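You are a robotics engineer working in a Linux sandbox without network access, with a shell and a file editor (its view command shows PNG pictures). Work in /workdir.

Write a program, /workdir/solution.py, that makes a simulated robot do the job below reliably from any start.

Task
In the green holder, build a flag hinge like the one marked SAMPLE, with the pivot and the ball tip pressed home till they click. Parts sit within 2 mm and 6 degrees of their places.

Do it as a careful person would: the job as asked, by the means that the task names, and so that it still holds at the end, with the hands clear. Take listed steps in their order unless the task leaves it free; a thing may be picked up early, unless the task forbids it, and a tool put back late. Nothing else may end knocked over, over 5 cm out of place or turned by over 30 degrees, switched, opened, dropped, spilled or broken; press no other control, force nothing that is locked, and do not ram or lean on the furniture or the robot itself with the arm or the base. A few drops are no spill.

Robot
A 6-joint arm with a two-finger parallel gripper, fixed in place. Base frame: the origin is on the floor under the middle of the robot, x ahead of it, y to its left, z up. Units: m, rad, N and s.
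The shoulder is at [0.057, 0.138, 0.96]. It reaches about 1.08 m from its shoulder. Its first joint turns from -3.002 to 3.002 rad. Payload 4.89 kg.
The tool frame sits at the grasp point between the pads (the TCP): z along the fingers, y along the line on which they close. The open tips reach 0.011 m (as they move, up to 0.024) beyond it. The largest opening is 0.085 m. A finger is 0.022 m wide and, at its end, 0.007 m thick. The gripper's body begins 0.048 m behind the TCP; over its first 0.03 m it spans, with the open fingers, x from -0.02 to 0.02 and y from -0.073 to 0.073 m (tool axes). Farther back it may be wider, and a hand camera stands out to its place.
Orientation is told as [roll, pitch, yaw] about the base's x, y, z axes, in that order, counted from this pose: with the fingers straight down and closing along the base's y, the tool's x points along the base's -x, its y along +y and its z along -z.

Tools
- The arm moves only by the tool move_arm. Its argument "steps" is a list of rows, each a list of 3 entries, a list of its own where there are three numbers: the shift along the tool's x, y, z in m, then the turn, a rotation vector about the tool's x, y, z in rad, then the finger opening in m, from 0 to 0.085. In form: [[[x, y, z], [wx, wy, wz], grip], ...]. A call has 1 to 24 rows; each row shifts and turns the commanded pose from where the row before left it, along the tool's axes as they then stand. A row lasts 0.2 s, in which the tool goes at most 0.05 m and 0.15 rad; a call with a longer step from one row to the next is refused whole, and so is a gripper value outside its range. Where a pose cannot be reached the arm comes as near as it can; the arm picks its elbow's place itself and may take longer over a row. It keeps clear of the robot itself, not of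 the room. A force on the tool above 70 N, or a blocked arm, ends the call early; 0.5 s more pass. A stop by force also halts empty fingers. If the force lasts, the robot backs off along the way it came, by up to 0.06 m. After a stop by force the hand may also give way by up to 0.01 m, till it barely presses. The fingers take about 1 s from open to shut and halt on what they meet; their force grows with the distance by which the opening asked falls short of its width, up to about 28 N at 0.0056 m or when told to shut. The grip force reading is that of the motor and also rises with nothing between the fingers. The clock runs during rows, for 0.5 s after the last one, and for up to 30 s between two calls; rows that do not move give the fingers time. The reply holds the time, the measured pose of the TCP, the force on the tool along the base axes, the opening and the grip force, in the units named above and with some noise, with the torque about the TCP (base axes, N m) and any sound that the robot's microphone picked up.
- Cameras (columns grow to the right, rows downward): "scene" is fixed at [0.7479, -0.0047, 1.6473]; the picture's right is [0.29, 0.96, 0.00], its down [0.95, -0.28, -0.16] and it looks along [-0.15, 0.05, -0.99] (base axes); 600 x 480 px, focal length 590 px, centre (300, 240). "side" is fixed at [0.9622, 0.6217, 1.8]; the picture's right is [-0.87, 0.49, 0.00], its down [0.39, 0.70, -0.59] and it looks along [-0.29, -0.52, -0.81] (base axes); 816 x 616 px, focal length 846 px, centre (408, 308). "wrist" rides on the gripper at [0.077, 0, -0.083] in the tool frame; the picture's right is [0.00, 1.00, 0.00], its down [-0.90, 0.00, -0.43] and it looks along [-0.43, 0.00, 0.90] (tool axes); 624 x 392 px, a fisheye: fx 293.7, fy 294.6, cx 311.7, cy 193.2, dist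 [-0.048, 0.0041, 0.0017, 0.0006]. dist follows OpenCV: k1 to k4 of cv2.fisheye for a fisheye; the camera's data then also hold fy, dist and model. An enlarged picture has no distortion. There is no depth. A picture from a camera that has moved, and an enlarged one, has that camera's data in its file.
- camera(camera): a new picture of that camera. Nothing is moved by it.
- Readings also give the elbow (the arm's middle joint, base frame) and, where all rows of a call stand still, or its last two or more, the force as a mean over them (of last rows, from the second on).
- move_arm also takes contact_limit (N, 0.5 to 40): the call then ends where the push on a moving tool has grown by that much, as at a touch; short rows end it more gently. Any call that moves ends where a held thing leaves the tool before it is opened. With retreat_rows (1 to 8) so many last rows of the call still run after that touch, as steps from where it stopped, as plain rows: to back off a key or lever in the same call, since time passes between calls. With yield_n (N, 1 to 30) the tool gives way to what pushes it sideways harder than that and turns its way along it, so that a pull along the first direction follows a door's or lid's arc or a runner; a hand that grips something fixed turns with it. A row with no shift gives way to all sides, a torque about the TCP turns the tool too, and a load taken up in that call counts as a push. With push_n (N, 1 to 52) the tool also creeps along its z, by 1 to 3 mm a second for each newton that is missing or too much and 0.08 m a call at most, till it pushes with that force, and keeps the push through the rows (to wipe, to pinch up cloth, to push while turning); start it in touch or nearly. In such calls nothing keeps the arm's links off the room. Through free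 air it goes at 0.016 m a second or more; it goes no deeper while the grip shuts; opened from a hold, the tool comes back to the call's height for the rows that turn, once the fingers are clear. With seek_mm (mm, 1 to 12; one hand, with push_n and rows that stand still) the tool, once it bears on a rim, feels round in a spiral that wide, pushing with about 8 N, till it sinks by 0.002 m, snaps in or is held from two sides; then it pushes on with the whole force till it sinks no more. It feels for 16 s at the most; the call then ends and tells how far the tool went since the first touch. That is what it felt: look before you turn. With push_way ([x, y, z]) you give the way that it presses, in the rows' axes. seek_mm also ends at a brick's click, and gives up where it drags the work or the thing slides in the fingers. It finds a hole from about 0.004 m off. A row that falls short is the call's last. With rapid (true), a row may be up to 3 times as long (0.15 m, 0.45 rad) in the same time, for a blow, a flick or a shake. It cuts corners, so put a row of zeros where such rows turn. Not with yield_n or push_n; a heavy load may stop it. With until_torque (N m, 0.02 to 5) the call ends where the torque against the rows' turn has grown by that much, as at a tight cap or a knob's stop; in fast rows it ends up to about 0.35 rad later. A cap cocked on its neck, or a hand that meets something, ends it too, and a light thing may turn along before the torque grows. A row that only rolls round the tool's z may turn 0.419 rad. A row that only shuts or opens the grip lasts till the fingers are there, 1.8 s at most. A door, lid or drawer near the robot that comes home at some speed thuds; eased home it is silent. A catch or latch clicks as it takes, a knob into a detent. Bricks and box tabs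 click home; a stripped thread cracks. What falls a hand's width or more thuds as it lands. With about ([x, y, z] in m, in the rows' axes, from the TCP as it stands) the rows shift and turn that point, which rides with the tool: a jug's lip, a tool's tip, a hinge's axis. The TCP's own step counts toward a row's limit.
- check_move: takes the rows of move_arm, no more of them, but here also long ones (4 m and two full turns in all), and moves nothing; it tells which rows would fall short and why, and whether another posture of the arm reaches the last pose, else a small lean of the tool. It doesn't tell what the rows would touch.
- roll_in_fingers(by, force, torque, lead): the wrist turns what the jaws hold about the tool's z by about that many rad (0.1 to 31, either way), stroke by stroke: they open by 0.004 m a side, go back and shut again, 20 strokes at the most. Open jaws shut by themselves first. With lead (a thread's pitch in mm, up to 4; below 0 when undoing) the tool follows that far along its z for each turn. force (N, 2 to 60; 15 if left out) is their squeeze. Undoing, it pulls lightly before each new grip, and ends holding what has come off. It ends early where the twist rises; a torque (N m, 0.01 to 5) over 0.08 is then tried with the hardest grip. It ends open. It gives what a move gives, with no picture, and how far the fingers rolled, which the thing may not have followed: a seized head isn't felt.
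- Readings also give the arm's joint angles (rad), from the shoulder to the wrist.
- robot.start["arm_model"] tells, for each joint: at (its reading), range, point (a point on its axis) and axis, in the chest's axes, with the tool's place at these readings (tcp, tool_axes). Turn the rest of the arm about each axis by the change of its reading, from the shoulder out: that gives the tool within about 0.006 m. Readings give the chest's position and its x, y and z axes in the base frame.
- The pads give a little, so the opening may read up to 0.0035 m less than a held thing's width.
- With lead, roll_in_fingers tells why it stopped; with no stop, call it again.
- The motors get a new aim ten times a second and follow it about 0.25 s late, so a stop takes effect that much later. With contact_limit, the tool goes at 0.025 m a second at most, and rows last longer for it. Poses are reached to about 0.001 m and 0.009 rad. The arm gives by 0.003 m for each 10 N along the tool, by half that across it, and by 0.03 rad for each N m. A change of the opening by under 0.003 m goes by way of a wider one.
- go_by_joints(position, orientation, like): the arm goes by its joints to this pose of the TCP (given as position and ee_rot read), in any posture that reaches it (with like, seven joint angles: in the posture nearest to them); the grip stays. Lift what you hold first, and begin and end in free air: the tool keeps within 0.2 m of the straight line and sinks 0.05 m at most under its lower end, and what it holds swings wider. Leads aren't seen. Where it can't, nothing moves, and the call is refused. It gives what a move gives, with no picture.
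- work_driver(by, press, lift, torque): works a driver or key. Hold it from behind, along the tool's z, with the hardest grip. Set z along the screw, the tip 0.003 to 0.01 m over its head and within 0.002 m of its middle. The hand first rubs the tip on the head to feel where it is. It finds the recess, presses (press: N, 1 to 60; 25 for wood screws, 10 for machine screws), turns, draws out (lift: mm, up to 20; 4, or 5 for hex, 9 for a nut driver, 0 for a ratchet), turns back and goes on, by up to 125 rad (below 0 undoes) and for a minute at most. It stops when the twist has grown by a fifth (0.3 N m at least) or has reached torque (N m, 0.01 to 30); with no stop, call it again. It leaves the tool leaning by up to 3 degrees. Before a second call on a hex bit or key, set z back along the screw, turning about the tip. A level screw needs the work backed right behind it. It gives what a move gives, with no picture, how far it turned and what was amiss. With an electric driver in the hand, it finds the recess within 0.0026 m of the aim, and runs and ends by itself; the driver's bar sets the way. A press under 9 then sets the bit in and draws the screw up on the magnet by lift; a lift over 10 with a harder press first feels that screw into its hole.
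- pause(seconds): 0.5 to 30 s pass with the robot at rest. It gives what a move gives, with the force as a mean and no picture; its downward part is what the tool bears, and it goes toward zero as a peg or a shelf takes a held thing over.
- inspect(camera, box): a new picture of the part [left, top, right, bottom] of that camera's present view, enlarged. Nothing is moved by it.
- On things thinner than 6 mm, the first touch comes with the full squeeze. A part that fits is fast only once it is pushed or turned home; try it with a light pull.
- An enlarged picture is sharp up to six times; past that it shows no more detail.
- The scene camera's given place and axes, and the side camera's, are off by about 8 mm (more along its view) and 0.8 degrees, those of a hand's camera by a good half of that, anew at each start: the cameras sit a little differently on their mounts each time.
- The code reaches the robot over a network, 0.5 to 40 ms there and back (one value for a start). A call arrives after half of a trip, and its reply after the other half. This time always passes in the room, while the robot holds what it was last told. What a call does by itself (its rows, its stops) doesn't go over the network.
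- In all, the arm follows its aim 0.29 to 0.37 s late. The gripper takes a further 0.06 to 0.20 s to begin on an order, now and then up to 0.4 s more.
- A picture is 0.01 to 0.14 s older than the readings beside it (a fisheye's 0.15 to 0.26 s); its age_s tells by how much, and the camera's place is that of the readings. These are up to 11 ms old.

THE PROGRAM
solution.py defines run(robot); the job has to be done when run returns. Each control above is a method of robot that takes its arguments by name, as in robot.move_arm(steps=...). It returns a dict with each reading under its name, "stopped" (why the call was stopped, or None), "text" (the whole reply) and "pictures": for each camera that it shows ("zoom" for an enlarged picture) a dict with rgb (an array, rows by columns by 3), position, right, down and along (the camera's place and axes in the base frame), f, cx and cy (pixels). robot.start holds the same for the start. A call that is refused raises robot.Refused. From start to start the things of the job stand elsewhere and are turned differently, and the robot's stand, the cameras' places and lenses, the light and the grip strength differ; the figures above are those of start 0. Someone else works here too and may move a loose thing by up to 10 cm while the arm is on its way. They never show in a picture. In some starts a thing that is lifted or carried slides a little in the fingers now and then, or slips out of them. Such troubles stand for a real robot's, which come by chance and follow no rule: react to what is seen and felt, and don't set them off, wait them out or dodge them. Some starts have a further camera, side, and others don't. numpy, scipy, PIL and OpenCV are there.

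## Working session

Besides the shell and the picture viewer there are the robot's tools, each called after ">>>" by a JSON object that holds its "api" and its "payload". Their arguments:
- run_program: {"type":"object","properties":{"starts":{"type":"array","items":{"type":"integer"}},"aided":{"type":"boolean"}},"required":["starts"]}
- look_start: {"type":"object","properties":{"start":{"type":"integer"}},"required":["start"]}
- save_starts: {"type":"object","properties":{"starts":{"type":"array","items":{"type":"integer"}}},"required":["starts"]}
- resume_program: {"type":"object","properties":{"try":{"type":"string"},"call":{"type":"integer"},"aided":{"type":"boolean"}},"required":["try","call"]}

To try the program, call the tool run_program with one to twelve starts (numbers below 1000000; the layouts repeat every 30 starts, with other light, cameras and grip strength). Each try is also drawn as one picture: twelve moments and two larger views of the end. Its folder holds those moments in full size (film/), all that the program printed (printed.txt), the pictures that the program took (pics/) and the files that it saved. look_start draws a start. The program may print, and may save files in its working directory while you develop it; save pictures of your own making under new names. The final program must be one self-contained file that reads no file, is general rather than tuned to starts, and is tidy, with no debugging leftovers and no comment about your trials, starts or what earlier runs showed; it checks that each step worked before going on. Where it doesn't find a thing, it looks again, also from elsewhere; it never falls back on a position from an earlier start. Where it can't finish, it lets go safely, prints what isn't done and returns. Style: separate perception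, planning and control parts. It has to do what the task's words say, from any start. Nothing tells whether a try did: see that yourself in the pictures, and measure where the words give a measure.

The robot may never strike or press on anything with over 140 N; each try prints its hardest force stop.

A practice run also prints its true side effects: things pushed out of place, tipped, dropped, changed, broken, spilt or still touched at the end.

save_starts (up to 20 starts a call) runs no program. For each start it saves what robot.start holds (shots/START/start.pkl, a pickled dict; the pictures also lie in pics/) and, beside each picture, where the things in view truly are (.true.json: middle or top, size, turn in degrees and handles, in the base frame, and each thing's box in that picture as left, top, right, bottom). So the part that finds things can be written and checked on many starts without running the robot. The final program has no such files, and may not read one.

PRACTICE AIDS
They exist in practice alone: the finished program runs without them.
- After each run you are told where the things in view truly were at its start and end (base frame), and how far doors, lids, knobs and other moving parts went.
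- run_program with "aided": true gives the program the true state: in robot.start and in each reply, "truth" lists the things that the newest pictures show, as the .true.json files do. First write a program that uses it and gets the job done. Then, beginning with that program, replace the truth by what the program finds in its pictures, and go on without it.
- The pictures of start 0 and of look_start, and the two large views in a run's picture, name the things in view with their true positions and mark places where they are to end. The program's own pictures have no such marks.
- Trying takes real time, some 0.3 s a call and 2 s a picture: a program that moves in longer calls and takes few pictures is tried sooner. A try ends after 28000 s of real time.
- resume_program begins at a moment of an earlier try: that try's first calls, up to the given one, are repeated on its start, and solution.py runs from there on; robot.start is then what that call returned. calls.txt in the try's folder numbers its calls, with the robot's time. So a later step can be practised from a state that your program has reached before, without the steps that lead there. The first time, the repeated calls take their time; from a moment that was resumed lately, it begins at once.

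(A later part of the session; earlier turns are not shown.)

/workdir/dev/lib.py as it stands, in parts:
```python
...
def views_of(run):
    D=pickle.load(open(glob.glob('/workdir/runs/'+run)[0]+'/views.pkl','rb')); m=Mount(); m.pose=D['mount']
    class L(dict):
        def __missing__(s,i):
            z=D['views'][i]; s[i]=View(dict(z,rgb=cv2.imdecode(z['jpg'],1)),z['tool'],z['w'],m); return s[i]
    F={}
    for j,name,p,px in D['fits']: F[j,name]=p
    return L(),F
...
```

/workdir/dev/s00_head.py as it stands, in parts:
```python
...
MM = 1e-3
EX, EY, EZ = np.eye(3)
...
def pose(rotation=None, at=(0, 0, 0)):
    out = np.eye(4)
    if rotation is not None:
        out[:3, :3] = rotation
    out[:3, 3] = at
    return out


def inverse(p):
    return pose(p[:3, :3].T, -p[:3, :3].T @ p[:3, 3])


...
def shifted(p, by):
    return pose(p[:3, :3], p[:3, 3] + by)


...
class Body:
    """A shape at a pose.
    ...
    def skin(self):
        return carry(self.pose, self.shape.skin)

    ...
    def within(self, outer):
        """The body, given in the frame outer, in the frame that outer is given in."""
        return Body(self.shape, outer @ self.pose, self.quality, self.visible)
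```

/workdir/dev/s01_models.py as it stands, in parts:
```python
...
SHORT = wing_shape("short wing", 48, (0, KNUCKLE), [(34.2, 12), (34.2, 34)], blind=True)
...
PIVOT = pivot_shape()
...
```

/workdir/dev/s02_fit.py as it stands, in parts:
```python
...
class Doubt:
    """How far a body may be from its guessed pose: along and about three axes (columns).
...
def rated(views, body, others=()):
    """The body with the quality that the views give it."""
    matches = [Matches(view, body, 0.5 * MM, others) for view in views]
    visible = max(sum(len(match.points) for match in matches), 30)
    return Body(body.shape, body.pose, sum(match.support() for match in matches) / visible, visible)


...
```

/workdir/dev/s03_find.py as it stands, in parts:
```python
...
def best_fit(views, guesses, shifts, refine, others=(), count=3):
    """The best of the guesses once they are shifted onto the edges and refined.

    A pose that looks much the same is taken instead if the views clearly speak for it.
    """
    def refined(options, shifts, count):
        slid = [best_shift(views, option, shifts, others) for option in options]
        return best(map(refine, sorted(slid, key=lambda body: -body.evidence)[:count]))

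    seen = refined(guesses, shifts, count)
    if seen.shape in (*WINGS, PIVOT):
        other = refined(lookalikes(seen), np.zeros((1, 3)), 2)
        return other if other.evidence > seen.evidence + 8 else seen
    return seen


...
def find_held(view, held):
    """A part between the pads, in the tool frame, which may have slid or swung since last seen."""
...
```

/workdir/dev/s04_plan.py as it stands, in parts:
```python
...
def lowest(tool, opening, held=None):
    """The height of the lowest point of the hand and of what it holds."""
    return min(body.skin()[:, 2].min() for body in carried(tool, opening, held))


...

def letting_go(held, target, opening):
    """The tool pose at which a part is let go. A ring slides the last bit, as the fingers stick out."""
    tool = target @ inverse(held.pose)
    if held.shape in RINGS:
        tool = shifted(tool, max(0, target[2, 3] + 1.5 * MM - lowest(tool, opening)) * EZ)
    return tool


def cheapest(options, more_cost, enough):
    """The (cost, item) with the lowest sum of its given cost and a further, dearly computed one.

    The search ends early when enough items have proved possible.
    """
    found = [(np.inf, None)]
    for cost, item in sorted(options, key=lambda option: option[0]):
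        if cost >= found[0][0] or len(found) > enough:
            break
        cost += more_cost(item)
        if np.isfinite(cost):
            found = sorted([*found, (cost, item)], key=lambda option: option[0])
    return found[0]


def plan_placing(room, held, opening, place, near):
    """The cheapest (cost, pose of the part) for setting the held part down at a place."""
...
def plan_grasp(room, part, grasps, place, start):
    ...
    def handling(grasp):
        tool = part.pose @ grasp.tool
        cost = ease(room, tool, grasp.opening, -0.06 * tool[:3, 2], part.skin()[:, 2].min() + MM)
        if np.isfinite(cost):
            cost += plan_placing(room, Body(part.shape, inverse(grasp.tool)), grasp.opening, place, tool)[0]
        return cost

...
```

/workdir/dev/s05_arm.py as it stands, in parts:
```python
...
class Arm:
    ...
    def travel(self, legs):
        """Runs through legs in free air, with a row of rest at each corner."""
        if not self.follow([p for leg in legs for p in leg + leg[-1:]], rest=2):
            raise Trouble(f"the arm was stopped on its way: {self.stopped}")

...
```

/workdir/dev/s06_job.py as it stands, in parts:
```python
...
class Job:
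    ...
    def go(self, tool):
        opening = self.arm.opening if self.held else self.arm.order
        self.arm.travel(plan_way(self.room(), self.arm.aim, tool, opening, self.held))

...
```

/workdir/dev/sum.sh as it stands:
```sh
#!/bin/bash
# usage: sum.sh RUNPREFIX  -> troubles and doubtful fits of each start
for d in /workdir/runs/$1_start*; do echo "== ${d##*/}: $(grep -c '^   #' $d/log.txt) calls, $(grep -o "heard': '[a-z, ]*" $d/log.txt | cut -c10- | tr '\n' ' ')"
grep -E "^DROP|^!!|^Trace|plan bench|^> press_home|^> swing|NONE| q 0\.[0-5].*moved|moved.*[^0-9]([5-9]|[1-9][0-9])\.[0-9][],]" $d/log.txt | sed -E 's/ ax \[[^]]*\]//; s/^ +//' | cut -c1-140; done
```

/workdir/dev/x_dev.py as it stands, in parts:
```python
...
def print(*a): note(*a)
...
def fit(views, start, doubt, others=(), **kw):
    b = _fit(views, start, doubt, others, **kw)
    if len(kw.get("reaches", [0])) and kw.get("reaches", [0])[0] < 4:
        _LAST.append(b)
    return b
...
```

View /workdir/runs/026_start111/film.png

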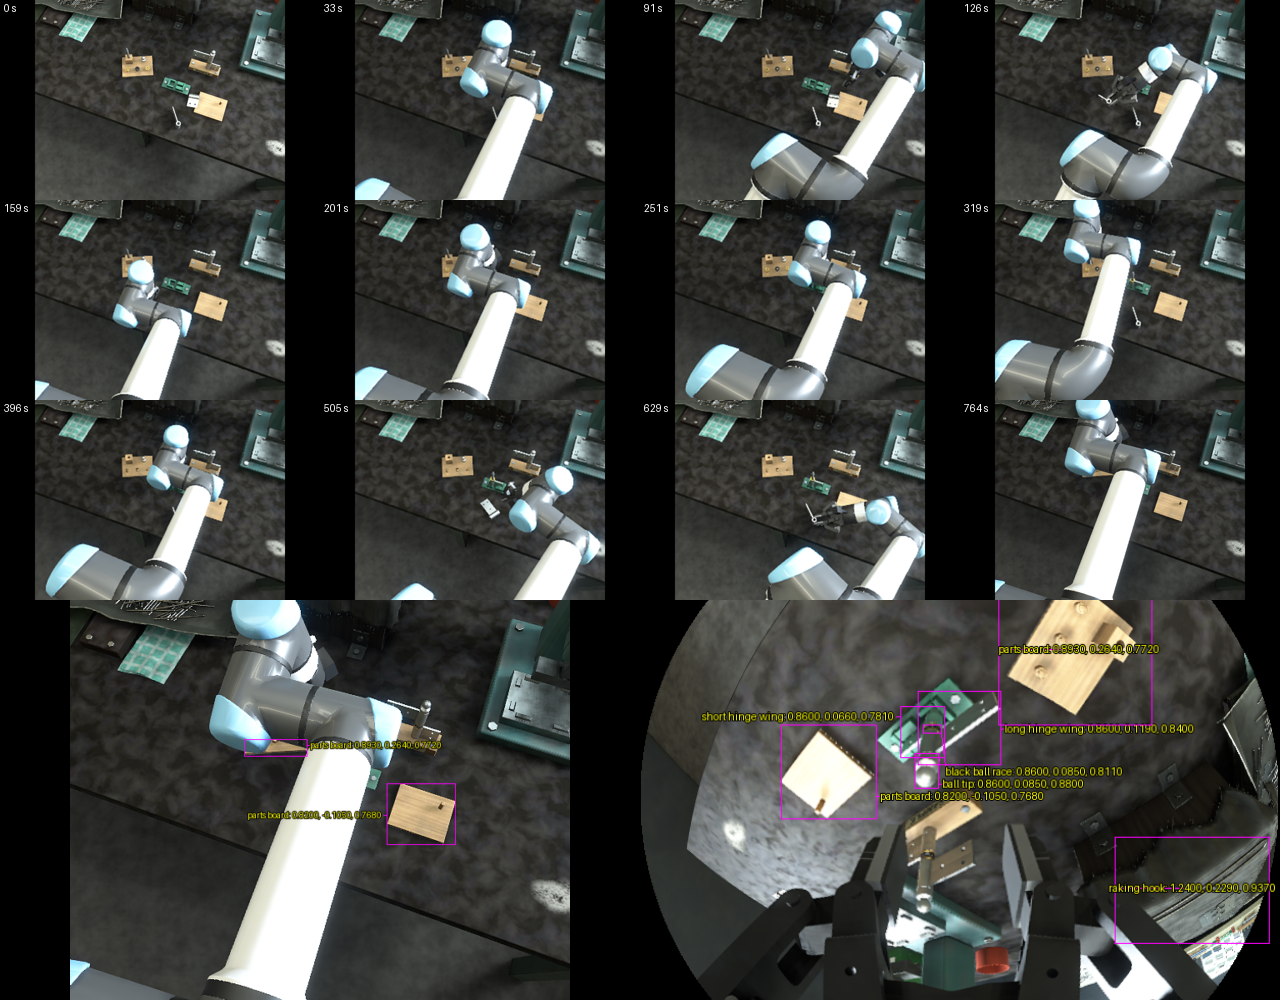

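>>> {"api": "run_program", "payload": {"starts": [120,121,122,123,124,125,126,127,128,129,130,131]}}

```text
start 120: the program ran to its end; ended at 458 s after 222 calls; force stops 0; side effects: none; picture: runs/027_start120/film.png
truly, at the start (base frame, m): short hinge wing middle [0.706, -0.068, 0.773], turned 164.0 degrees; brass washer middle [0.702, 0.222, 0.771], turned -98.0 degrees; black ball race middle [0.696, 0.176, 0.774], turned -98.0 degrees; brass washer middle [0.689, 0.131, 0.771], turned -98.0 degrees; long hinge wing middle [0.743, 0.009, 0.772], turned 179.0 degrees; stepped pivot middle [0.749, 0.204, 0.812], turned -98.0 degrees; ball tip middle [0.749, 0.158, 0.775], turned 85.0 degrees; parts board middle [0.718, 0.173, 0.772], turned -98.0 degrees
truly, at the end (base frame, m): short hinge wing middle [0.86, 0.066, 0.781], turned -90.0 degrees; brass washer middle [0.86, 0.085, 0.805], turned -76.0 degrees; black ball race middle [0.86, 0.085, 0.811], turned -106.0 degrees; brass washer middle [0.86, 0.085, 0.816], turned -111.0 degrees; long hinge wing middle [0.86, 0.119, 0.84], turned 90.0 degrees; stepped pivot middle [0.86, 0.085, 0.823], turned -108.0 degrees; ball tip middle [0.86, 0.085, 0.88], turned 75.0 degrees; parts board middle [0.718, 0.173, 0.772], turned -98.0 degrees; parts board middle [0.82, -0.105, 0.768], turned -90.0 degrees; raking hook middle [1.24, 0.229, 0.937], turned -87.0 degrees
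truly, parts that move: press ram slides from 0 (shut) to 86 (open) mm: -0 at the start, -0 to -0 on the way, -0 at the end
The hinge is built.

start 121: the program ran to its end; ended at 1157 s after 440 calls; force stops 0; side effects: none; picture: runs/027_start121/film.png
truly, at the start (base frame, m): short hinge wing middle [0.866, -0.048, 0.778], turned 12.0 degrees; brass washer middle [0.797, 0.2, 0.771], turned -123.0 degrees; black ball race middle [0.772, 0.162, 0.774], turned -123.0 degrees; brass washer middle [0.746, 0.123, 0.771], turned -123.0 degrees; long hinge wing middle [0.924, -0.278, 0.772], turned -166.0 degrees; stepped pivot middle [0.832, 0.164, 0.812], turned -123.0 degrees; ball tip middle [0.796, 0.11, 0.775], turned -123.0 degrees
truly, at the end (base frame, m): short hinge wing middle [0.91, 0.016, 0.781], turned -90.0 degrees; brass washer middle [0.91, 0.035, 0.816], turned -129.0 degrees; black ball race middle [0.91, 0.035, 0.811], turned -135.0 degrees; brass washer middle [0.91, 0.035, 0.805], turned -120.0 degrees; long hinge wing middle [0.91, 0.069, 0.84], turned 90.0 degrees; stepped pivot middle [0.91, 0.035, 0.823], turned -121.0 degrees; ball tip middle [0.91, 0.035, 0.88], turned -134.0 degrees; parts board middle [0.789, 0.149, 0.772], turned -123.0 degrees; parts board middle [0.87, -0.155, 0.768], turned -90.0 degrees; raking hook middle [1.29, 0.179, 0.937], turned -87.0 degrees
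truly, parts that move: press ram slides from 0 (shut) to 86 (open) mm: -0 at the start, -0 to -0 on the way, -0 at the end; hinge's free leaf turns from 178 (shut) to 0 (open) degrees: -0 at the start, -0 to -0 on the way, -0 at the end; hinge's free leaf turns from 178 (shut) to 0 (open) degrees: -0 at the start, -0 to -0 on the way, -0 at the end
The hinge is built.

start 122: the program ran to its end; ended at 530 s after 270 calls; force stops 0; side effects: none; picture: runs/027_start122/film.png
truly, at the start (base frame, m): short hinge wing middle [0.654, -0.136, 0.757], turned 91.0 degrees; brass washer middle [0.752, 0.095, 0.771], turned -126.0 degrees; black ball race middle [0.725, 0.058, 0.774], turned -126.0 degrees; brass washer middle [0.698, 0.02, 0.771], turned -126.0 degrees; long hinge wing middle [0.783, -0.31, 0.772], turned 45.0 degrees; stepped pivot middle [0.785, 0.057, 0.812], turned -126.0 degrees; ball tip middle [0.747, 0.004, 0.775], turned -126.0 degrees; parts board middle [0.742, 0.045, 0.772], turned -126.0 degrees
truly, at the end (base frame, m): short hinge wing middle [0.86, -0.034, 0.781], turned -90.0 degrees; brass washer middle [0.86, -0.015, 0.805], turned -140.0 degrees; black ball race middle [0.86, -0.015, 0.811], turned -119.0 degrees; brass washer middle [0.86, -0.015, 0.816], turned -123.0 degrees; long hinge wing middle [0.86, 0.019, 0.84], turned 91.0 degrees; stepped pivot middle [0.86, -0.015, 0.823], turned -126.0 degrees; ball tip middle [0.86, -0.015, 0.88], turned -137.0 degrees; parts board middle [0.742, 0.045, 0.772], turned -126.0 degrees; parts board middle [0.736, -0.165, 0.768], turned -114.0 degrees; raking hook middle [1.24, 0.129, 0.937], turned -87.0 degrees
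truly, parts that move: press ram slides from 0 (shut) to 86 (open) mm: -0 at the start, -0 to -0 on the way, -0 at the end; hinge's free leaf turns from 178 (shut) to 0 (open) degrees: -0 at the start, -0 to -0 on the way, -0 at the end
The hinge is built.

start 123: the program ran to its end; ended at 489 s after 240 calls; force stops 0; side effects: none; picture: runs/027_start123/film.png
truly, at the start (base frame, m): short hinge wing middle [0.653, -0.345, 0.773], turned 45.0 degrees; brass washer middle [0.695, 0.071, 0.771], turned -95.0 degrees; black ball race middle [0.691, 0.025, 0.774], turned -95.0 degrees; brass washer middle [0.686, -0.021, 0.771], turned -95.0 degrees; long hinge wing middle [0.694, -0.134, 0.772], turned -59.0 degrees; stepped pivot middle [0.742, 0.055, 0.812], turned -95.0 degrees; ball tip middle [0.735, 0.023, 0.775], turned 160.0 degrees; parts board middle [0.712, 0.023, 0.772], turned -95.0 degrees
truly, at the end (base frame, m): short hinge wing middle [0.81, -0.084, 0.781], turned -90.0 degrees; brass washer middle [0.81, -0.065, 0.805], turned -99.0 degrees; black ball race middle [0.81, -0.065, 0.811], turned -92.0 degrees; brass washer middle [0.81, -0.065, 0.816], turned -82.0 degrees; long hinge wing middle [0.81, -0.031, 0.84], turned 90.0 degrees; stepped pivot middle [0.81, -0.065, 0.823], turned -105.0 degrees; ball tip middle [0.81, -0.065, 0.88], turned 154.0 degrees; parts board middle [0.712, 0.023, 0.772], turned -95.0 degrees; parts board middle [0.77, -0.255, 0.768], turned -90.0 degrees; raking hook middle [1.19, 0.079, 0.937], turned -87.0 degrees
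truly, parts that move: press ram slides from 0 (shut) to 86 (open) mm: -0 at the start, -0 to -0 on the way, -0 at the end
The hinge is built.

start 124: the program ran to its end; ended at 556 s after 264 calls; force stops 0; side effects: none; picture: runs/027_start124/film.png
truly, at the start (base frame, m): short hinge wing middle [0.638, -0.283, 0.757], turned 84.0 degrees; brass washer middle [0.78, 0.153, 0.771], turned -53.0 degrees; black ball race middle [0.808, 0.116, 0.774], turned -53.0 degrees; brass washer middle [0.835, 0.08, 0.771], turned -53.0 degrees; long hinge wing middle [0.839, -0.279, 0.772], turned 82.0 degrees; stepped pivot middle [0.826, 0.174, 0.812], turned -53.0 degrees; ball tip middle [0.865, 0.122, 0.775], turned -53.0 degrees; parts board middle [0.715, -0.259, 0.768], turned -90.0 degrees
truly, at the end (base frame, m): short hinge wing middle [0.81, -0.084, 0.781], turned -90.0 degrees; brass washer middle [0.81, -0.065, 0.816], turned -75.0 degrees; black ball race middle [0.81, -0.065, 0.811], turned -66.0 degrees; brass washer middle [0.81, -0.066, 0.805], turned -85.0 degrees; long hinge wing middle [0.81, -0.031, 0.84], turned 90.0 degrees; stepped pivot middle [0.81, -0.065, 0.823], turned -73.0 degrees; ball tip middle [0.81, -0.065, 0.88], turned -78.0 degrees; parts board middle [0.825, 0.13, 0.772], turned -53.0 degrees; parts board middle [0.715, -0.259, 0.768], turned -90.0 degrees; raking hook middle [1.19, 0.079, 0.937], turned -87.0 degrees
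truly, parts that move: hinge's free leaf turns from 178 (shut) to 0 (open) degrees: -0 at the start, -0 to -0 on the way, -0 at the end
The hinge is built.

start 125: the program ran to its end; ended at 559 s after 272 calls; force stops 0; side effects: none; picture: runs/027_start125/film.png
truly, at the start (base frame, m): short hinge wing middle [0.87, -0.114, 0.783], turned -76.0 degrees; brass washer middle [0.826, 0.278, 0.771], turned -79.0 degrees; black ball race middle [0.834, 0.232, 0.774], turned -79.0 degrees; brass washer middle [0.843, 0.187, 0.771], turned -79.0 degrees; long hinge wing middle [0.701, -0.151, 0.772], turned -154.0 degrees; stepped pivot middle [0.876, 0.276, 0.812], turned -79.0 degrees; ball tip middle [0.888, 0.212, 0.775], turned -79.0 degrees
truly, at the end (base frame, m): short hinge wing middle [0.86, 0.016, 0.781], turned -90.0 degrees; brass washer middle [0.86, 0.035, 0.805], turned -111.0 degrees; black ball race middle [0.86, 0.035, 0.811], turned -90.0 degrees; brass washer middle [0.86, 0.035, 0.816], turned -90.0 degrees; long hinge wing middle [0.86, 0.069, 0.84], turned 91.0 degrees; stepped pivot middle [0.86, 0.035, 0.823], turned -88.0 degrees; ball tip middle [0.86, 0.035, 0.88], turned -94.0 degrees; parts board middle [0.844, -0.125, 0.768], turned -102.0 degrees; parts board middle [0.856, 0.237, 0.772], turned -79.0 degrees; raking hook middle [1.24, 0.179, 0.937], turned -87.0 degrees
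The hinge is built.

start 126: the program ran to its end; ended at 557 s after 252 calls; force stops 0; side effects: none; picture: runs/027_start126/film.png
truly, at the start (base frame, m): short hinge wing middle [0.845, -0.299, 0.773], turned 21.0 degrees; brass washer middle [0.841, 0.245, 0.771], turned -91.0 degrees; black ball race middle [0.84, 0.199, 0.774], turned -91.0 degrees; brass washer middle [0.838, 0.153, 0.771], turned -91.0 degrees; long hinge wing middle [0.638, -0.02, 0.772], turned -132.0 degrees; stepped pivot middle [0.889, 0.233, 0.812], turned -91.0 degrees; ball tip middle [0.899, 0.163, 0.775], turned -118.0 degrees
truly, at the end (base frame, m): short hinge wing middle [0.81, 0.016, 0.781], turned -90.0 degrees; brass washer middle [0.81, 0.035, 0.816], turned -103.0 degrees; black ball race middle [0.81, 0.035, 0.811], turned -106.0 degrees; brass washer middle [0.81, 0.035, 0.805], turned -90.0 degrees; long hinge wing middle [0.81, 0.069, 0.84], turned 90.0 degrees; stepped pivot middle [0.81, 0.035, 0.823], turned -105.0 degrees; ball tip middle [0.81, 0.035, 0.88], turned -132.0 degrees; parts board middle [0.862, 0.198, 0.772], turned -91.0 degrees; parts board middle [0.77, -0.155, 0.768], turned -90.0 degrees; raking hook middle [1.19, 0.179, 0.937], turned -87.0 degrees
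truly, parts that move: press ram slides from 0 (shut) to 86 (open) mm: -0 at the start, -0 to -0 on the way, -0 at the end; hinge's free leaf turns from 178 (shut) to 0 (open) degrees: -0 at the start, -0 to -0 on the way, -0 at the end; hinge's free leaf turns from 178 (shut) to 0 (open) degrees: -0 at the start, -0 to -0 on the way, -0 at the end; hinge's free leaf turns from 178 (shut) to 0 (open) degrees: -0 at the start, -0 to -0 on the way, -0 at the end
The hinge is built.

start 127: the program ran to its end; ended at 655 s after 303 calls; force stops 0; side effects: none; picture: runs/027_start127/film.png
truly, at the start (base frame, m): short hinge wing middle [0.676, -0.106, 0.773], turned -141.0 degrees; brass washer middle [0.843, 0.287, 0.771], turned -79.0 degrees; black ball race middle [0.851, 0.242, 0.774], turned -79.0 degrees; brass washer middle [0.86, 0.196, 0.771], turned -79.0 degrees; long hinge wing middle [0.777, 0.073, 0.772], turned 51.0 degrees; stepped pivot middle [0.893, 0.285, 0.812], turned -79.0 degrees; ball tip middle [0.898, 0.206, 0.775], turned 2.0 degrees; parts board middle [0.82, -0.105, 0.768], turned -90.0 degrees
truly, at the end (base frame, m): short hinge wing middle [0.86, 0.066, 0.781], turned -90.0 degrees; brass washer middle [0.859, 0.085, 0.816], turned -86.0 degrees; black ball race middle [0.86, 0.085, 0.811], turned -90.0 degrees; brass washer middle [0.86, 0.085, 0.805], turned -90.0 degrees; long hinge wing middle [0.86, 0.119, 0.84], turned 90.0 degrees; stepped pivot middle [0.86, 0.085, 0.823], turned -79.0 degrees; ball tip middle [0.859, 0.085, 0.88], turned -16.0 degrees; parts board middle [0.873, 0.246, 0.772], turned -79.0 degrees; parts board middle [0.82, -0.105, 0.768], turned -90.0 degrees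; raking hook middle [1.24, 0.229, 0.937], turned -87.0 degrees
truly, parts that move: press ram slides from 0 (shut) to 86 (open) mm: -0 at the start, -0 to -0 on the way, -0 at the end
The hinge is built.

start 128: the program ran to its end; ended at 491 s after 249 calls; force stops 0; side effects: none; picture: runs/027_start128/film.png
truly, at the start (base frame, m): short hinge wing middle [0.899, -0.146, 0.773], turned -71.0 degrees; brass washer middle [0.751, 0.204, 0.771], turned -116.0 degrees; black ball race middle [0.731, 0.163, 0.774], turned -116.0 degrees; brass washer middle [0.711, 0.121, 0.771], turned -116.0 degrees; long hinge wing middle [0.766, -0.071, 0.772], turned 121.0 degrees; stepped pivot middle [0.79, 0.173, 0.812], turned -116.0 degrees; ball tip middle [0.752, 0.109, 0.775], turned -82.0 degrees; parts board middle [0.751, 0.153, 0.772], turned -116.0 degrees
truly, at the end (base frame, m): short hinge wing middle [0.86, -0.035, 0.781], turned -90.0 degrees; brass washer middle [0.86, -0.016, 0.816], turned -126.0 degrees; black ball race middle [0.86, -0.016, 0.811], turned -113.0 degrees; brass washer middle [0.86, -0.016, 0.805], turned -137.0 degrees; long hinge wing middle [0.86, 0.019, 0.84], turned 90.0 degrees; stepped pivot middle [0.86, -0.015, 0.823], turned -135.0 degrees; ball tip middle [0.86, -0.015, 0.88], turned -92.0 degrees; parts board middle [0.751, 0.153, 0.772], turned -116.0 degrees; parts board middle [0.82, -0.205, 0.768], turned -90.0 degrees; raking hook middle [1.24, 0.129, 0.937], turned -87.0 degrees
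The hinge is built.

start 129: the program ran to its end; ended at 459 s after 228 calls; force stops 0; side effects: none; picture: runs/027_start129/film.png
truly, at the start (base frame, m): short hinge wing middle [0.642, -0.267, 0.783], turned -145.0 degrees; brass washer middle [0.694, 0.137, 0.771], turned -70.0 degrees; black ball race middle [0.71, 0.094, 0.774], turned -70.0 degrees; brass washer middle [0.725, 0.051, 0.771], turned -70.0 degrees; long hinge wing middle [0.817, -0.178, 0.772], turned 171.0 degrees; stepped pivot middle [0.744, 0.144, 0.812], turned -70.0 degrees; ball tip middle [0.782, 0.056, 0.775], turned -81.0 degrees; parts board middle [0.686, -0.212, 0.768], turned -94.0 degrees
truly, at the end (base frame, m): short hinge wing middle [0.81, -0.034, 0.781], turned -90.0 degrees; brass washer middle [0.81, -0.015, 0.816], turned -76.0 degrees; black ball race middle [0.81, -0.015, 0.811], turned -73.0 degrees; brass washer middle [0.81, -0.015, 0.805], turned -60.0 degrees; long hinge wing middle [0.81, 0.019, 0.84], turned 90.0 degrees; stepped pivot middle [0.81, -0.015, 0.823], turned -75.0 degrees; ball tip middle [0.81, -0.015, 0.88], turned -89.0 degrees; parts board middle [0.73, 0.101, 0.772], turned -70.0 degrees; parts board middle [0.686, -0.212, 0.768], turned -94.0 degrees; raking hook middle [1.19, 0.129, 0.937], turned -87.0 degrees
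truly, parts that move: press ram slides from 0 (shut) to 86 (open) mm: -0 at the start, -0 to -0 on the way, -0 at the end
The hinge is built.

start 130: the program ran to its end; ended at 785 s after 329 calls; force stops 0; side effects: none; picture: runs/027_start130/film.png
truly, at the start (base frame, m): short hinge wing middle [0.734, -0.032, 0.773], turned -108.0 degrees; brass washer middle [0.875, 0.388, 0.771], turned -107.0 degrees; black ball race middle [0.862, 0.344, 0.774], turned -107.0 degrees; brass washer middle [0.848, 0.3, 0.771], turned -107.0 degrees; long hinge wing middle [0.746, 0.091, 0.772], turned 159.0 degrees; stepped pivot middle [0.919, 0.363, 0.812], turned -107.0 degrees; ball tip middle [0.909, 0.315, 0.775], turned -170.0 degrees
truly, at the end (base frame, m): short hinge wing middle [0.91, 0.116, 0.781], turned -90.0 degrees; brass washer middle [0.91, 0.135, 0.805], turned -128.0 degrees; black ball race middle [0.91, 0.135, 0.811], turned -121.0 degrees; brass washer middle [0.91, 0.135, 0.816], turned -105.0 degrees; long hinge wing middle [0.91, 0.169, 0.84], turned 90.0 degrees; stepped pivot middle [0.91, 0.135, 0.823], turned -133.0 degrees; ball tip middle [0.91, 0.135, 0.88], turned -177.0 degrees; parts board middle [0.883, 0.338, 0.772], turned -107.0 degrees; parts board middle [0.87, -0.055, 0.768], turned -90.0 degrees; raking hook middle [1.29, 0.279, 0.937], turned -87.0 degrees
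The hinge is built.

start 131: the program ran to its end; ended at 541 s after 261 calls; force stops 0; side effects: none; picture: runs/027_start131/film.png
truly, at the start (base frame, m): short hinge wing middle [0.708, -0.184, 0.773], turned -18.0 degrees; brass washer middle [0.755, 0.163, 0.771], turned -99.0 degrees; black ball race middle [0.748, 0.117, 0.774], turned -99.0 degrees; brass washer middle [0.74, 0.072, 0.771], turned -99.0 degrees; long hinge wing middle [0.794, -0.103, 0.756], turned 103.0 degrees; stepped pivot middle [0.802, 0.144, 0.812], turned -99.0 degrees; ball tip middle [0.781, 0.117, 0.775], turned -96.0 degrees
truly, at the end (base frame, m): short hinge wing middle [0.86, -0.084, 0.781], turned -90.0 degrees; brass washer middle [0.86, -0.065, 0.816], turned -107.0 degrees; black ball race middle [0.86, -0.065, 0.811], turned -118.0 degrees; brass washer middle [0.86, -0.065, 0.805], turned -105.0 degrees; long hinge wing middle [0.86, -0.031, 0.84], turned 90.0 degrees; stepped pivot middle [0.86, -0.065, 0.823], turned -120.0 degrees; ball tip middle [0.86, -0.065, 0.88], turned -105.0 degrees; parts board middle [0.769, 0.114, 0.772], turned -99.0 degrees; parts board middle [0.82, -0.255, 0.768], turned -90.0 degrees; raking hook middle [1.24, 0.079, 0.937], turned -87.0 degrees
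truly, parts that move: press ram slides from 0 (shut) to 86 (open) mm: -0 at the start, -0 to -0 on the way, -0 at the end
The hinge is built.
```

```bash
cd /workdir; dev/sum.sh 027 | grep -v "plan bench" | sed 's/the arm was stopped on its way: //; s/; the commanded.*//' | cut -c1-130
```

```text
== 027_start120: 222 calls, snap snap 
== 027_start121: 440 calls, snap snap 
!! stopped in row 7: the held thing left the tool
find_over [16, 17] NONE short wing [913.1, 36.3, 763.0] yaw -90.0 q 0.31 moved [2.9, 1.5, 5.6] 22deg
find_held [29]  short wing [910.2, 37.1, 807.1] yaw -134.9 q 0.57 moved [-0.1, 2.5, 1.8] 45deg
!! there is no way to set the short wing down
find_over [34, 35] NONE short wing [916.7, 37.7, 755.5] yaw -89.9 q 0.31 moved [6.5, 2.9, -1.9] 23deg
find_again [50]  pivot [837.5, 160.0, 758.4] yaw -123.3 q 0.73 moved [6.3, -4.2, -1.0] 4deg
!! stopped in row 14: the held thing left the tool
find_over [53, 54] NONE pivot [910.9, 41.7, 766.8] yaw -88.0 q 0.33 moved [0.8, 6.8, -2.7] 20deg
find_over [60, 61] NONE pivot [830.2, 169.0, 761.6] yaw -121.6 q 0.15 moved [-0.9, 6.1, 2.2] 23deg
!! there is no way to set the pivot down
find_over [68, 69] NONE pivot [917.5, 30.5, 766.4] yaw -88.7 q 0.25 moved [7.4, -4.4, -3.1] 21deg
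find_over [75, 76] NONE pivot [828.8, 166.1, 765.2] yaw -121.7 q 0.17 moved [-2.5, 3.0, 5.9] 22deg
== 027_start122: 270 calls, snap snap 
== 027_start123: 240 calls, snap snap 
== 027_start124: 264 calls, snap snap 
find_again [37]  washer [780.0, 156.6, 764.7] yaw -39.7 q 0.78 moved [-0.3, 3.4, -5.1] 4deg
== 027_start125: 272 calls, snap snap 
find_again [13]  short wing [866.0, -96.3, 755.9] yaw -75.7 q 0.82 moved [0.7, -1.6, -6.4] 1deg
find_again [14]  short wing [866.3, -96.7, 756.6] yaw -75.7 q 0.89 moved [1.0, -1.9, -5.7] 1deg
find_held [22]  pivot [861.2, 35.1, 831.5] yaw -90.8 q 0.80 moved [0.8, 0.1, -5.0] 3deg
find_held [29]  washer [874.5, 10.4, 917.9] yaw -93.0 q 0.50 moved [13.7, -24.2, 12.5] 27deg
!! there is no way to set the washer down
find_over [30, 31] NONE washer [860.0, 34.4, 801.3] yaw -88.0 q 0.62 moved [-0.2, -0.1, -3.2] 2deg
== 027_start126: 252 calls, snap snap 
!! stopped in row 12: the held thing left the tool
find_over [16, 17] NONE short wing [816.0, 39.6, 756.7] yaw -89.2 q 0.27 moved [6.0, 4.5, -1.3] 23deg
== 027_start127: 303 calls, snap snap 
!! stopped in row 7: the held thing left the tool
find_over [16, 17] NONE short wing [862.9, 84.6, 763.9] yaw -90.9 q 0.26 moved [3.0, -0.1, 6.0] 23deg
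find_again [35]  washer [860.6, 198.1, 766.2] yaw -79.1 q 0.84 moved [1.2, 2.1, -5.1] 2deg
!! stopped in row 7: the held thing left the tool
find_over [62, 63] NONE ball tip [859.8, 85.0, 853.9] yaw -84.4 q 0.44 moved [-0.2, 0.2, -11.1] 6deg
== 027_start128: 249 calls, snap snap 
== 027_start129: 228 calls, snap snap 
== 027_start130: 329 calls, snap thud snap 
!! stopped in row 16: the held thing left the tool
find_over [46, 47] NONE long wing [912.1, 130.9, 819.5] yaw 90.6 q 0.15 moved [2.1, -4.0, 1.6] 24deg
!! the fingers met something beside the long wing
find_over [56, 57] NONE long wing [907.3, 132.7, 818.0] yaw 95.3 q 0.17 moved [-2.7, -2.2, 0.1] 23deg
== 027_start131: 261 calls, snap snap 
```

```bash
cd /workdir; grep -n -A22 "find_held \[2[0-9]\]" runs/027_start121/log.txt | grep -v "rss" | cut -c1-175 | head -50; echo; grep -n -B14 -A12 "find_held \[29\]" runs/027_start125/log.txt | grep -v rss | cut -c1-175; cat dev/v.py
```

```text
159:      find_held [29]  short wing [910.2, 37.1, 807.1] ax [0.005, -0.063, 0.998] yaw -134.9 q 0.57 moved [-0.1, 2.5, 1.8] 45deg
160-< measure_held 5s
161-   #85 t250.9 [10]  p[909.5, 34.7, 848.2] F[-0.28, -0.11, -1.15] w0.0201 g25.9  
162-> measure_held
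164-      find_held [30]  short wing [910.5, 34.1, 802.9] ax [0.018, -0.032, 0.999] yaw -43.8 q 0.85 moved [0.8, -0.8, -2.5] 46deg
165-   #87 t254.5 [10]  p[909.5, 37.4, 851.1] F[-0.21, -0.15, -1.65] w0.0201 g25.5  
166-> measure_held
168-      find_held [31]  short wing [909.5, 35.0, 806.5] ax [-0.002, 0.009, 1.0] yaw -49.2 q 0.61 moved [-0.0, 0.3, 0.6] 41deg
169-< measure_held 4s
170-   #89 t260.6 [9]  p[910.9, 37.0, 850.3] F[0.07, -0.02, -1.38] w0.0201 g26.1  
171-> measure_held
173-      find_held [32]  short wing [909.6, 35.3, 805.3] ax [-0.009, -0.002, 1.0] yaw -130.4 q 0.76 moved [-0.1, -0.2, -0.4] 40deg
174-   #91 t264.1 [9]  p[910.6, 36.9, 850.8] F[-0.46, -0.06, -1.65] w0.0201 g26.1  
175-> measure_held
177-      find_held [33]  short wing [910.5, 34.4, 805.7] ax [-0.002, -0.003, 1.0] yaw -56.3 q 0.64 moved [-0.0, 0.0, -0.1] 34deg
178-< measure_held 3s
179-!! there is no way to set the short wing down
180-Mishap: there is no way to set the short wing down.
181-> take_bearings

189-      find_again [27, 28]  washer [842.5, 187.5, 772.2] ax [0.004, -0.002, 1.0] yaw -76.3 q 0.95 moved [-1.0, 0.8, 3.3] 8deg
190-< approach 4s
191-> pick_up washer [842.5, 187.5, 772.2] ax [0.004, -0.002, 1.0] yaw -76.3 q 0.87
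192-   #100 t219.9 [5]  p[843.1, 188.0, 802.9] F[-0.17, -0.08, 0.08] w0.0314 g0.0  
193-   #101 t221.3 [4] push_n=5 p[843.3, 188.2, 794.1] F[0.25, 0.05, -0.05] w0.0314 g0.0  
194-   #102 t222.3 [2] push_n=2.5 p[843.3, 188.0, 791.9] F[-0.1, 0.17, -0.14] w0.0314 g0.1  
195-   #103 t223.3 [2] push_n=2.5 p[843.4, 188.2, 789.9] F[0.14, 0.08, -0.01] w0.0314 g0.0  
196-   #104 t225.3 [4]  p[843.4, 188.2, 789.9] F[-0.06, -0.02, 0.12] w0.0202 g35.2  
197-   #105 t227.3 [7]  p[843.3, 188.1, 825.1] F[0.06, -0.21, -0.14] w0.0184 g27.1  
198-> set_down
199-> line_up
200-   #106 t231.4 [15]  p[861.7, 35.1, 923.1] F[0.04, 0.02, 0.13] w0.0184 g26.7  
201-> measure_held
203:      find_held [29]  washer [874.5, 10.4, 917.9] ax [-0.213, 0.398, 0.892] yaw -93.0 q 0.50 moved [13.7, -24.2, 12.5] 27deg
204-!! there is no way to set the washer down
205-Mishap: there is no way to set the washer down.
206-> take_bearings
207-> clear_hand
208-   #108 t233.7 [5]  p[861.4, 35.0, 944.5] F[-0.09, 0.13, 0.1] w0.0184 g27.2  
209-> put_aside
210-   #109 t238.4 [16]  p[748.1, 18.0, 792.0] F[0.03, -0.12, -0.22] w0.0184 g27.6  
211-> let_down
212-   #110 t241.2 [11] push_n=3 p[747.7, 17.6, 778.0] F[0.09, -0.06, 0.04] w0.0184 g26.8  
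213-   #111 t242.2 [2] push_n=2.5 p[747.6, 17.9, 775.8] F[0.1, 0.22, 0.0] w0.0184 g27.2  
214-   #112 t243.2 [2] push_n=2.5 p[748.0, 17.4, 774.1] F[0.1, 0.07, -0.11] w0.0184 g26.6  
215-> release washer [760.8, -7.3, 768.8] ax [-0.213, 0.398, 0.892] yaw -93.0 q 0.50
# usage: v.py RUNDIR [view indices...]  -> pics/a.png with the fitted outlines
import sys,pickle,cv2,numpy as np,glob
d=glob.glob('/workdir/runs/'+sys.argv[1])[0]; D=pickle.load(open(d+'/views.pkl','rb'))
idx=[int(a) for a in sys.argv[2:]] or range(len(D['views'])); ims=[]
for i in idx:
    im=cv2.imdecode(D['views'][i]['jpg'],1)[...,::-1].copy(); last={}
    for j,name,p,px in D['fits']:
        if j==i: last[name]=px
    for k,px in enumerate(last.values()):
        for u in px: cv2.circle(im,tuple(np.round(u*16).astype(int).tolist()),16,[(0,0,255),(255,0,255),(0,255,255)][k%3],-1,cv2.LINE_AA,4)
    cv2.putText(im,str(i),(8,40),0,1.3,(0,255,0),3); ims.append(im)
c=min(len(ims),2 if len(ims)==4 else 3 if len(ims)<=9 else 4 if len(ims)<=16 else 6)
while len(ims)%c: ims.append(ims[0]*0)
M=np.vstack([np.hstack(ims[i:i+c]) for i in range(0,len(ims),c)]); s=min(1,1400/M.shape[1])
cv2.imwrite('/workdir/pics/a.png',cv2.resize(M,None,fx=s,fy=s,interpolation=cv2.INTER_AREA))
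```

```bash
cd /workdir; python dev/v.py 027_start121 29 30 31 32 33; cp pics/a.png pics/b.png; python dev/v.py 027_start125 28 29; python - <<'E'
import cv2,numpy as np
a=cv2.imread('/workdir/pics/a.png'); b=cv2.imread('/workdir/pics/b.png')
a=cv2.resize(a,None,fx=b.shape[1]/a.shape[1]*2/3,fy=b.shape[1]/a.shape[1]*2/3,interpolation=cv2.INTER_AREA); a=np.pad(a,((0,0),(0,b.shape[1]-a.shape[1]),(0,0)))
cv2.imwrite('/workdir/pics/a.png',np.vstack([b,a]))
E
grep -n -B16 "find_held \[29\]" runs/027_start121/log.txt | grep -v rss | cut -c1-170;  grep -n -B16 "no way to set the pivot" runs/027_start121/log.txt | grep -v rss | cut -c1-170 | head -16
```

```text
143-   #72 t221.3 [4]  p[838.2, -44.6, 836.0] F[0.08, 0.06, -0.34] w0.0319 g0.1  
144-   #73 t222.8 [4]  p[838.2, -44.6, 837.1] F[0.37, 0.06, 0.04] w0.0319 g0.1  
145-   #74 t224.3 [4]  p[838.0, -44.1, 834.7] F[0.23, -0.05, -0.08] w0.0319 g0.1  
146-   #75 t225.8 [4]  p[839.6, -45.4, 836.8] F[0.09, -0.12, 0.33] w0.0319 g0.1  
147-   #76 t227.4 [4]  p[839.3, -45.5, 834.8] F[0.11, 0.04, -0.06] w0.0319 g0.0  
148-   #77 t231.3 [16] push_n=5 p[846.2, -45.5, 801.9] F[0.02, -0.04, 0.04] w0.0319 g0.2  
149-   #78 t232.6 [3] push_n=2.5 p[846.2, -45.4, 799.1] F[-0.02, -0.27, -0.12] w0.0319 g0.0  
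150-   #79 t233.7 [2] push_n=2.5 p[847.3, -45.8, 797.0] F[-0.12, -0.39, -0.19] w0.0319 g0.1  
151-   #80 t234.9 [2] push_n=2.5 p[847.3, -45.6, 794.7] F[0.36, 0.32, 0.03] w0.0319 g0.0  
152-   #81 t236.8 [4]  p[847.3, -45.6, 794.7] F[-0.12, 0.11, 0.08] w0.0201 g25.6  
153-   #82 t238.9 [7]  p[848.3, -46.0, 830.1] F[0.04, 0.27, -1.37] w0.0201 g25.7  
154-> set_down
155-> line_up
156-   #83 t243.6 [19]  p[910.1, 34.5, 849.7] F[0.15, -0.01, -1.18] w0.0201 g25.1  
157-> measure_held
159:      find_held [29]  short wing [910.2, 37.1, 807.1] ax [0.005, -0.063, 0.998] yaw -134.9 q 0.57 moved [-0.1, 2.5, 1.8] 45deg
393-      find_again [66, 67]  pivot [898.8, 111.3, 754.4] ax [0.961, -0.276, 0.005] yaw 73.9 q 0.91 moved [-0.2, 0.2, 0.4] 0deg
394-< approach 29s
395-> pick_up pivot [898.8, 111.3, 754.4] ax [0.961, -0.276, 0.005] yaw 73.9 q 0.86
396-   #201 t616.1 [4]  p[949.1, 103.4, 792.6] F[-0.1, 0.07, -0.01] w0.0149 g0.0  
397-   #202 t617.7 [4]  p[950.1, 103.1, 793.8] F[0.21, 0.13, -0.08] w0.0149 g0.0  
398-   #203 t619.2 [4]  p[950.4, 103.8, 791.9] F[0.07, -0.24, -0.07] w0.0149 g0.1  
399-   #204 t620.7 [4]  p[950.4, 104.8, 794.6] F[0.12, 0.04, -0.16] w0.0149 g0.0  
400-   #205 t622.8 [7] push_n=5 p[953.6, 100.3, 780.4] F[0.11, 0.03, 0.15] w0.0149 g0.0  
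401-   #206 t624.0 [2] push_n=2.5 p[954.8, 100.4, 779.0] F[-0.02, -0.08, -0.14] w0.0149 g0.1  
402-   #207 t625.1 [2] push_n=2.5 p[954.8, 100.0, 778.4] F[-0.11, 0.51, 1.3] w0.0152 g0.7  
403-   #208 t626.2 [2] push_n=2.5 p[954.8, 99.9, 778.4] F[0.09, 1.42, 2.56] w0.0152 g0.6  
404-   #209 t628.1 [4]  p[954.7, 100.0, 777.9] F[0.35, 0.27, 2.32] w0.0097 g25.5  
405-   #210 t630.3 [7]  p[955.3, 100.5, 812.2] F[0.04, -0.12, -0.42] w0.0097 g25.9  
406-> set_down
407-> line_up
408:!! there is no way to set the pivot down
```

View /workdir/pics/a.png

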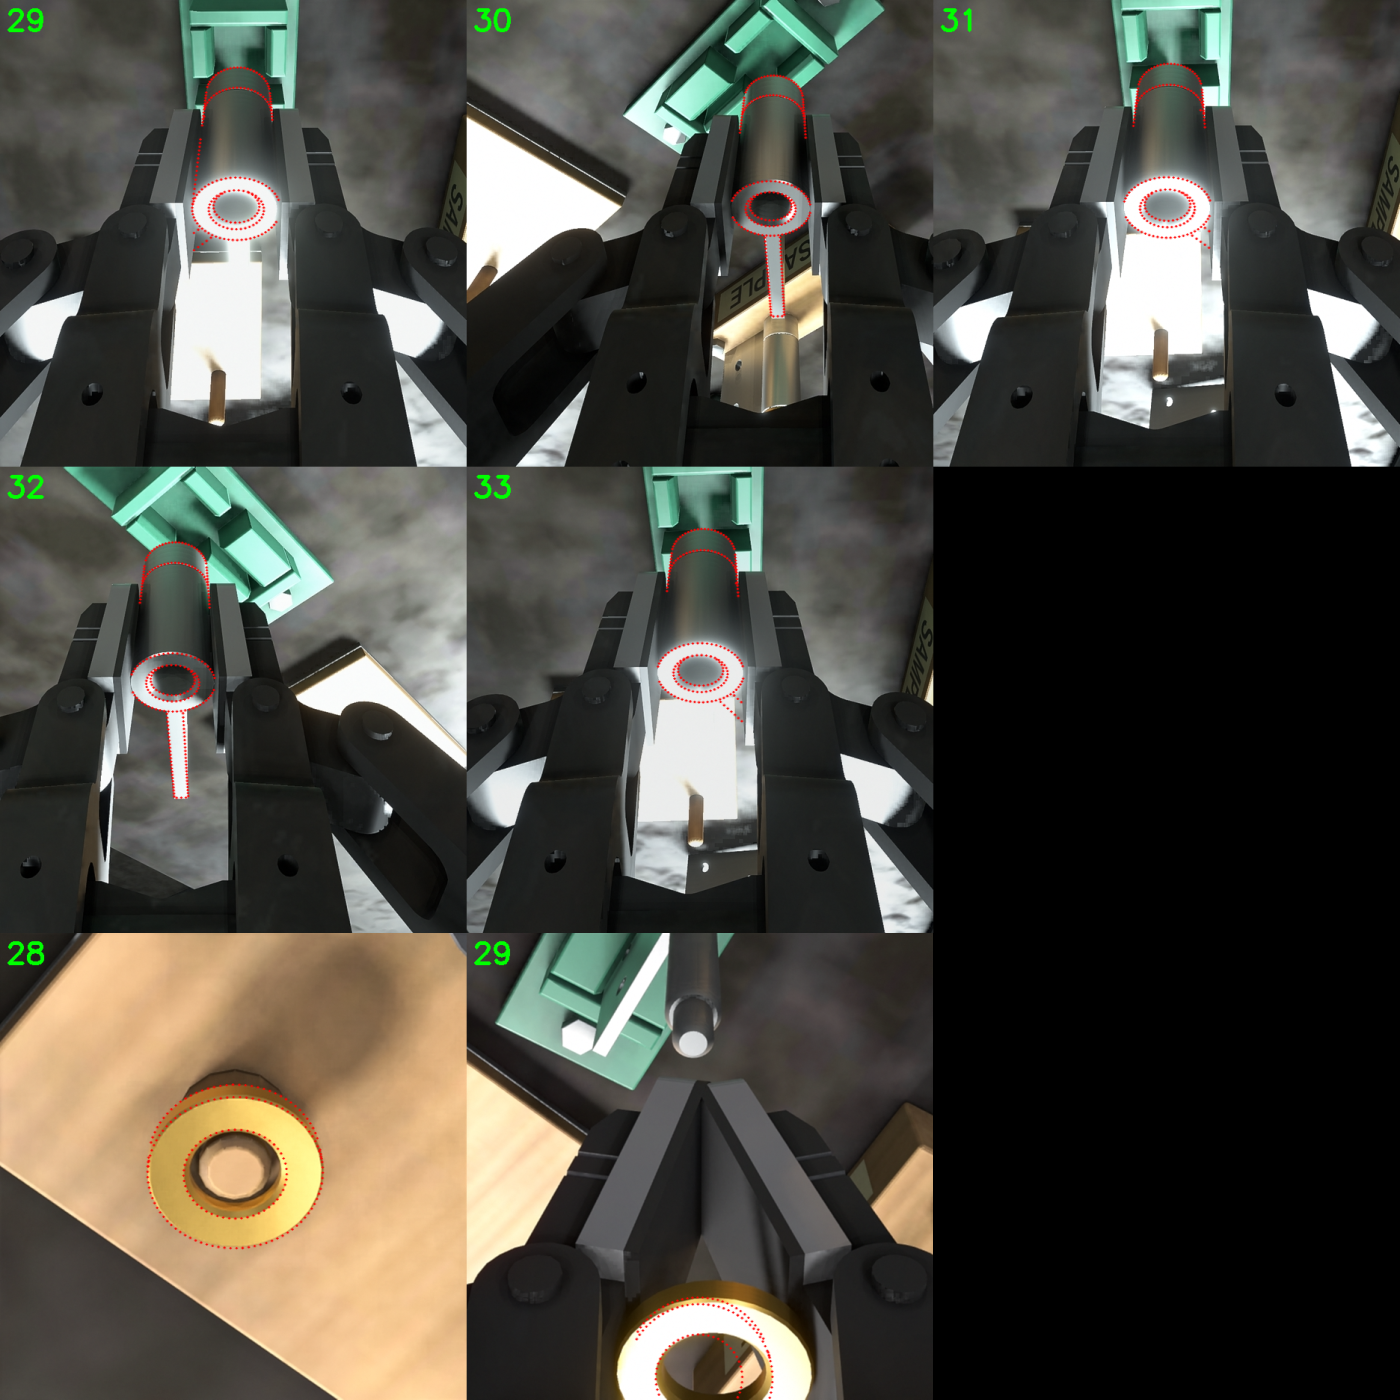

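```bash
cd /workdir; grep -n -A32 "^class Body" dev/s00_head.py; cat > /tmp/h1.py <<'E'
exec(open('/workdir/dev/lib.py').read())
V,F=views_of('027_start121')
held=Body(SHORT,inverse(V[32].tool)@F[32,'short wing'])
def twist(a,b): return round(np.degrees(np.arctan2(np.cross(a.pose[:3,0],b.pose[:3,0])@a.pose[:3,2],a.pose[:3,0]@b.pose[:3,0])),1)
for i in (29,30,31,32,33):
    v=V[i]; a=rated([v],held.within(v.tool)); 
    a=fit([v],a,Doubt(MM,0.02)); b=rated([v],Body(SHORT,F[i,'short wing']))
    s=find_held(v,held)
    print(i,'true',round(a.quality,2),a.visible,round(a.quality*a.visible),round(a.evidence),'logged',round(b.quality,2),b.visible,round(b.quality*b.visible),round(b.evidence),'now',twist(held,s),round(s.quality,2))
E
python /tmp/h1.py
```

```text
252:class Body:
253-    """A shape at a pose.
254-
255-    If it was fitted to pictures, so many points of its outline should be visible in them, and
256-    its quality is the share of those at which they do show an edge.
257-    """
258-
259-    def __init__(self, shape, where, quality=0.0, visible=0):
260-        self.shape, self.pose, self.quality, self.visible = shape, where, quality, visible
261-
262-    @property
263-    def evidence(self):
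264-        """How much the pictures speak for this pose; parts that it would hide count for nothing."""
265-        return (self.quality - 0.4) * self.visible
266-
267-    @property
268-    def at(self):
269-        return self.pose[:3, 3]
270-
271-    @property
272-    def middle(self):
273-        return carry(self.pose, self.shape.bounds[0])
274-
275-    @property
276-    def radius(self):
277-        return self.shape.bounds[1]
278-
279-    def skin(self):
280-        return carry(self.pose, self.shape.skin)
281-
282-    def distance(self, points):
283-        return self.shape.distance(carry(inverse(self.pose), points))
284-
29 true 0.44 242 106 9 logged 0.57 215 122 36 now 31.8 0.58
30 true 0.85 247 209 110 logged 0.85 247 210 111 now -0.3 0.85
31 true 0.48 245 118 20 logged 0.61 201 123 42 now 40.6 0.62
32 true 0.76 246 188 89 logged 0.76 246 188 89 now -0.0 0.77
33 true 0.51 246 127 28 logged 0.64 205 131 49 now 33.8 0.64
```

```bash
cd /workdir/dev; python - <<'E'
s=open('s03_find.py').read()
s=s.replace('''        return other if other.evidence > seen.evidence + 8 else seen
''','''        shown = other.quality * other.visible - seen.quality * seen.visible
        if other.evidence > seen.evidence + 8 and (shown > 15 or seen.shape is PIVOT):
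            return other
''')
s=s.replace('''    A pose that looks much the same is taken instead if the views clearly speak for it.
''','''    A pose that looks much the same is taken instead if the views clearly speak for it. For that
    they have to show a wing's leaf there, as a leaf may well blend in with what is behind it.
''')
open('s03_find.py','w').write(s)
s=open('s04_plan.py').read()
a=s.index("def letting_go"); b=s.index("def cheapest")
s=s[:a]+'''def letting_go(held, target, opening):
    """The tool pose at which a part is let go. It slides the last bit if the fingers stick out."""
    tool, foot = target @ inverse(held.pose), Body(held.shape, target).skin()[:, 2].min()
    return shifted(tool, max(0, foot + 1.5 * MM - lowest(tool, opening)) * EZ)


'''+s[b:]
s=s.replace('''            cost += plan_placing(room, Body(part.shape, inverse(grasp.tool)), grasp.opening, place, tool)[0]
''','''            held = Body(part.shape, inverse(grasp.tool))
            cost += plan_placing(room, held, grasp.width + 12 * MM, place, tool)[0]
''')
open('s04_plan.py','w').write(s)
E
python /tmp/h1.py; grep -h "find_held\|find_again\|find_over" /workdir/runs/0{1[4-9],2}*/log.txt | grep -v NONE | grep "wing" | grep -E " ([1-9][0-9]+)deg" | cut -c1-150 | wc -l;  grep "find_held\|find_again\|find_over" /workdir/runs/0{1[4-9],2}*/log.txt | grep -v NONE | grep "wing" | grep -E " ([1-9][0-9]+)deg" | sed 's/.*runs.//; s/ ax \[[^]]*\]//; s/log.txt: *//' | cut -c1-140 | grep -v 027_start121
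```

```text
29 true 0.44 242 106 9 logged 0.57 215 122 36 now 3.2 0.51
30 true 0.85 247 209 110 logged 0.85 247 210 111 now -0.3 0.85
31 true 0.48 245 118 20 logged 0.61 201 123 42 now 0.0 0.49
32 true 0.76 246 188 89 logged 0.76 246 188 89 now -0.0 0.77
33 true 0.51 246 127 28 logged 0.64 205 131 49 now -0.0 0.51
19
015_start3/find_held [16]  short wing [810.2, -64.1, 804.2] yaw -112.0 q 0.74 moved [0.1, -0.9, -0.8] 22deg
015_start3/find_held [17]  short wing [809.9, -67.1, 807.7] yaw -102.4 q 0.83 moved [0.0, 0.0, 0.0] 13deg
016_start1/find_over [72, 73]  long wing [910.1, 34.8, 818.2] yaw 105.3 q 0.76 moved [0.3, 0.0, 0.6] 15deg
016_start5/find_over [61, 62]  long wing [860.3, 34.1, 818.1] yaw 105.9 q 0.85 moved [0.4, -0.5, 0.5] 16deg
020_start32/find_again [13]  short wing [676.0, -154.0, 758.3] yaw 90.4 q 0.83 moved [45.0, 1.0, -3.0] 179deg
020_start32/find_again [14]  short wing [676.4, -154.1, 759.1] yaw 90.4 q 0.87 moved [45.4, 0.8, -2.2] 180deg
022_start38/find_held [17]  short wing [859.5, -14.9, 805.7] yaw -51.0 q 0.84 moved [-0.0, -0.3, -0.1] 39deg
022_start38/find_held [18]  short wing [859.3, -15.0, 804.5] yaw -130.1 q 0.86 moved [-0.1, -0.1, -0.2] 40deg
022_start47/find_held [17]  short wing [909.7, -18.6, 805.5] yaw -90.2 q 0.89 moved [0.4, -3.7, 0.1] 10deg
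023_start62/find_again [13]  short wing [676.8, -154.5, 760.0] yaw 90.3 q 0.81 moved [45.4, 0.3, -3.5] 179deg
023_start62/find_again [14]  short wing [677.1, -154.5, 760.7] yaw 90.4 q 0.83 moved [45.6, 0.3, -2.8] 180deg
023_start81/find_over [31, 32]  short wing [860.9, 82.4, 760.5] yaw -89.9 q 0.81 moved [0.4, -2.4, 2.1] 14deg
024_start88/find_again [49]  short wing [758.7, 75.6, 758.9] yaw -172.0 q 0.79 moved [-6.8, 44.2, -0.9] 179deg
024_start88/find_again [50]  short wing [758.8, 76.5, 759.9] yaw -171.8 q 0.83 moved [-6.7, 45.0, 0.1] 180deg
```

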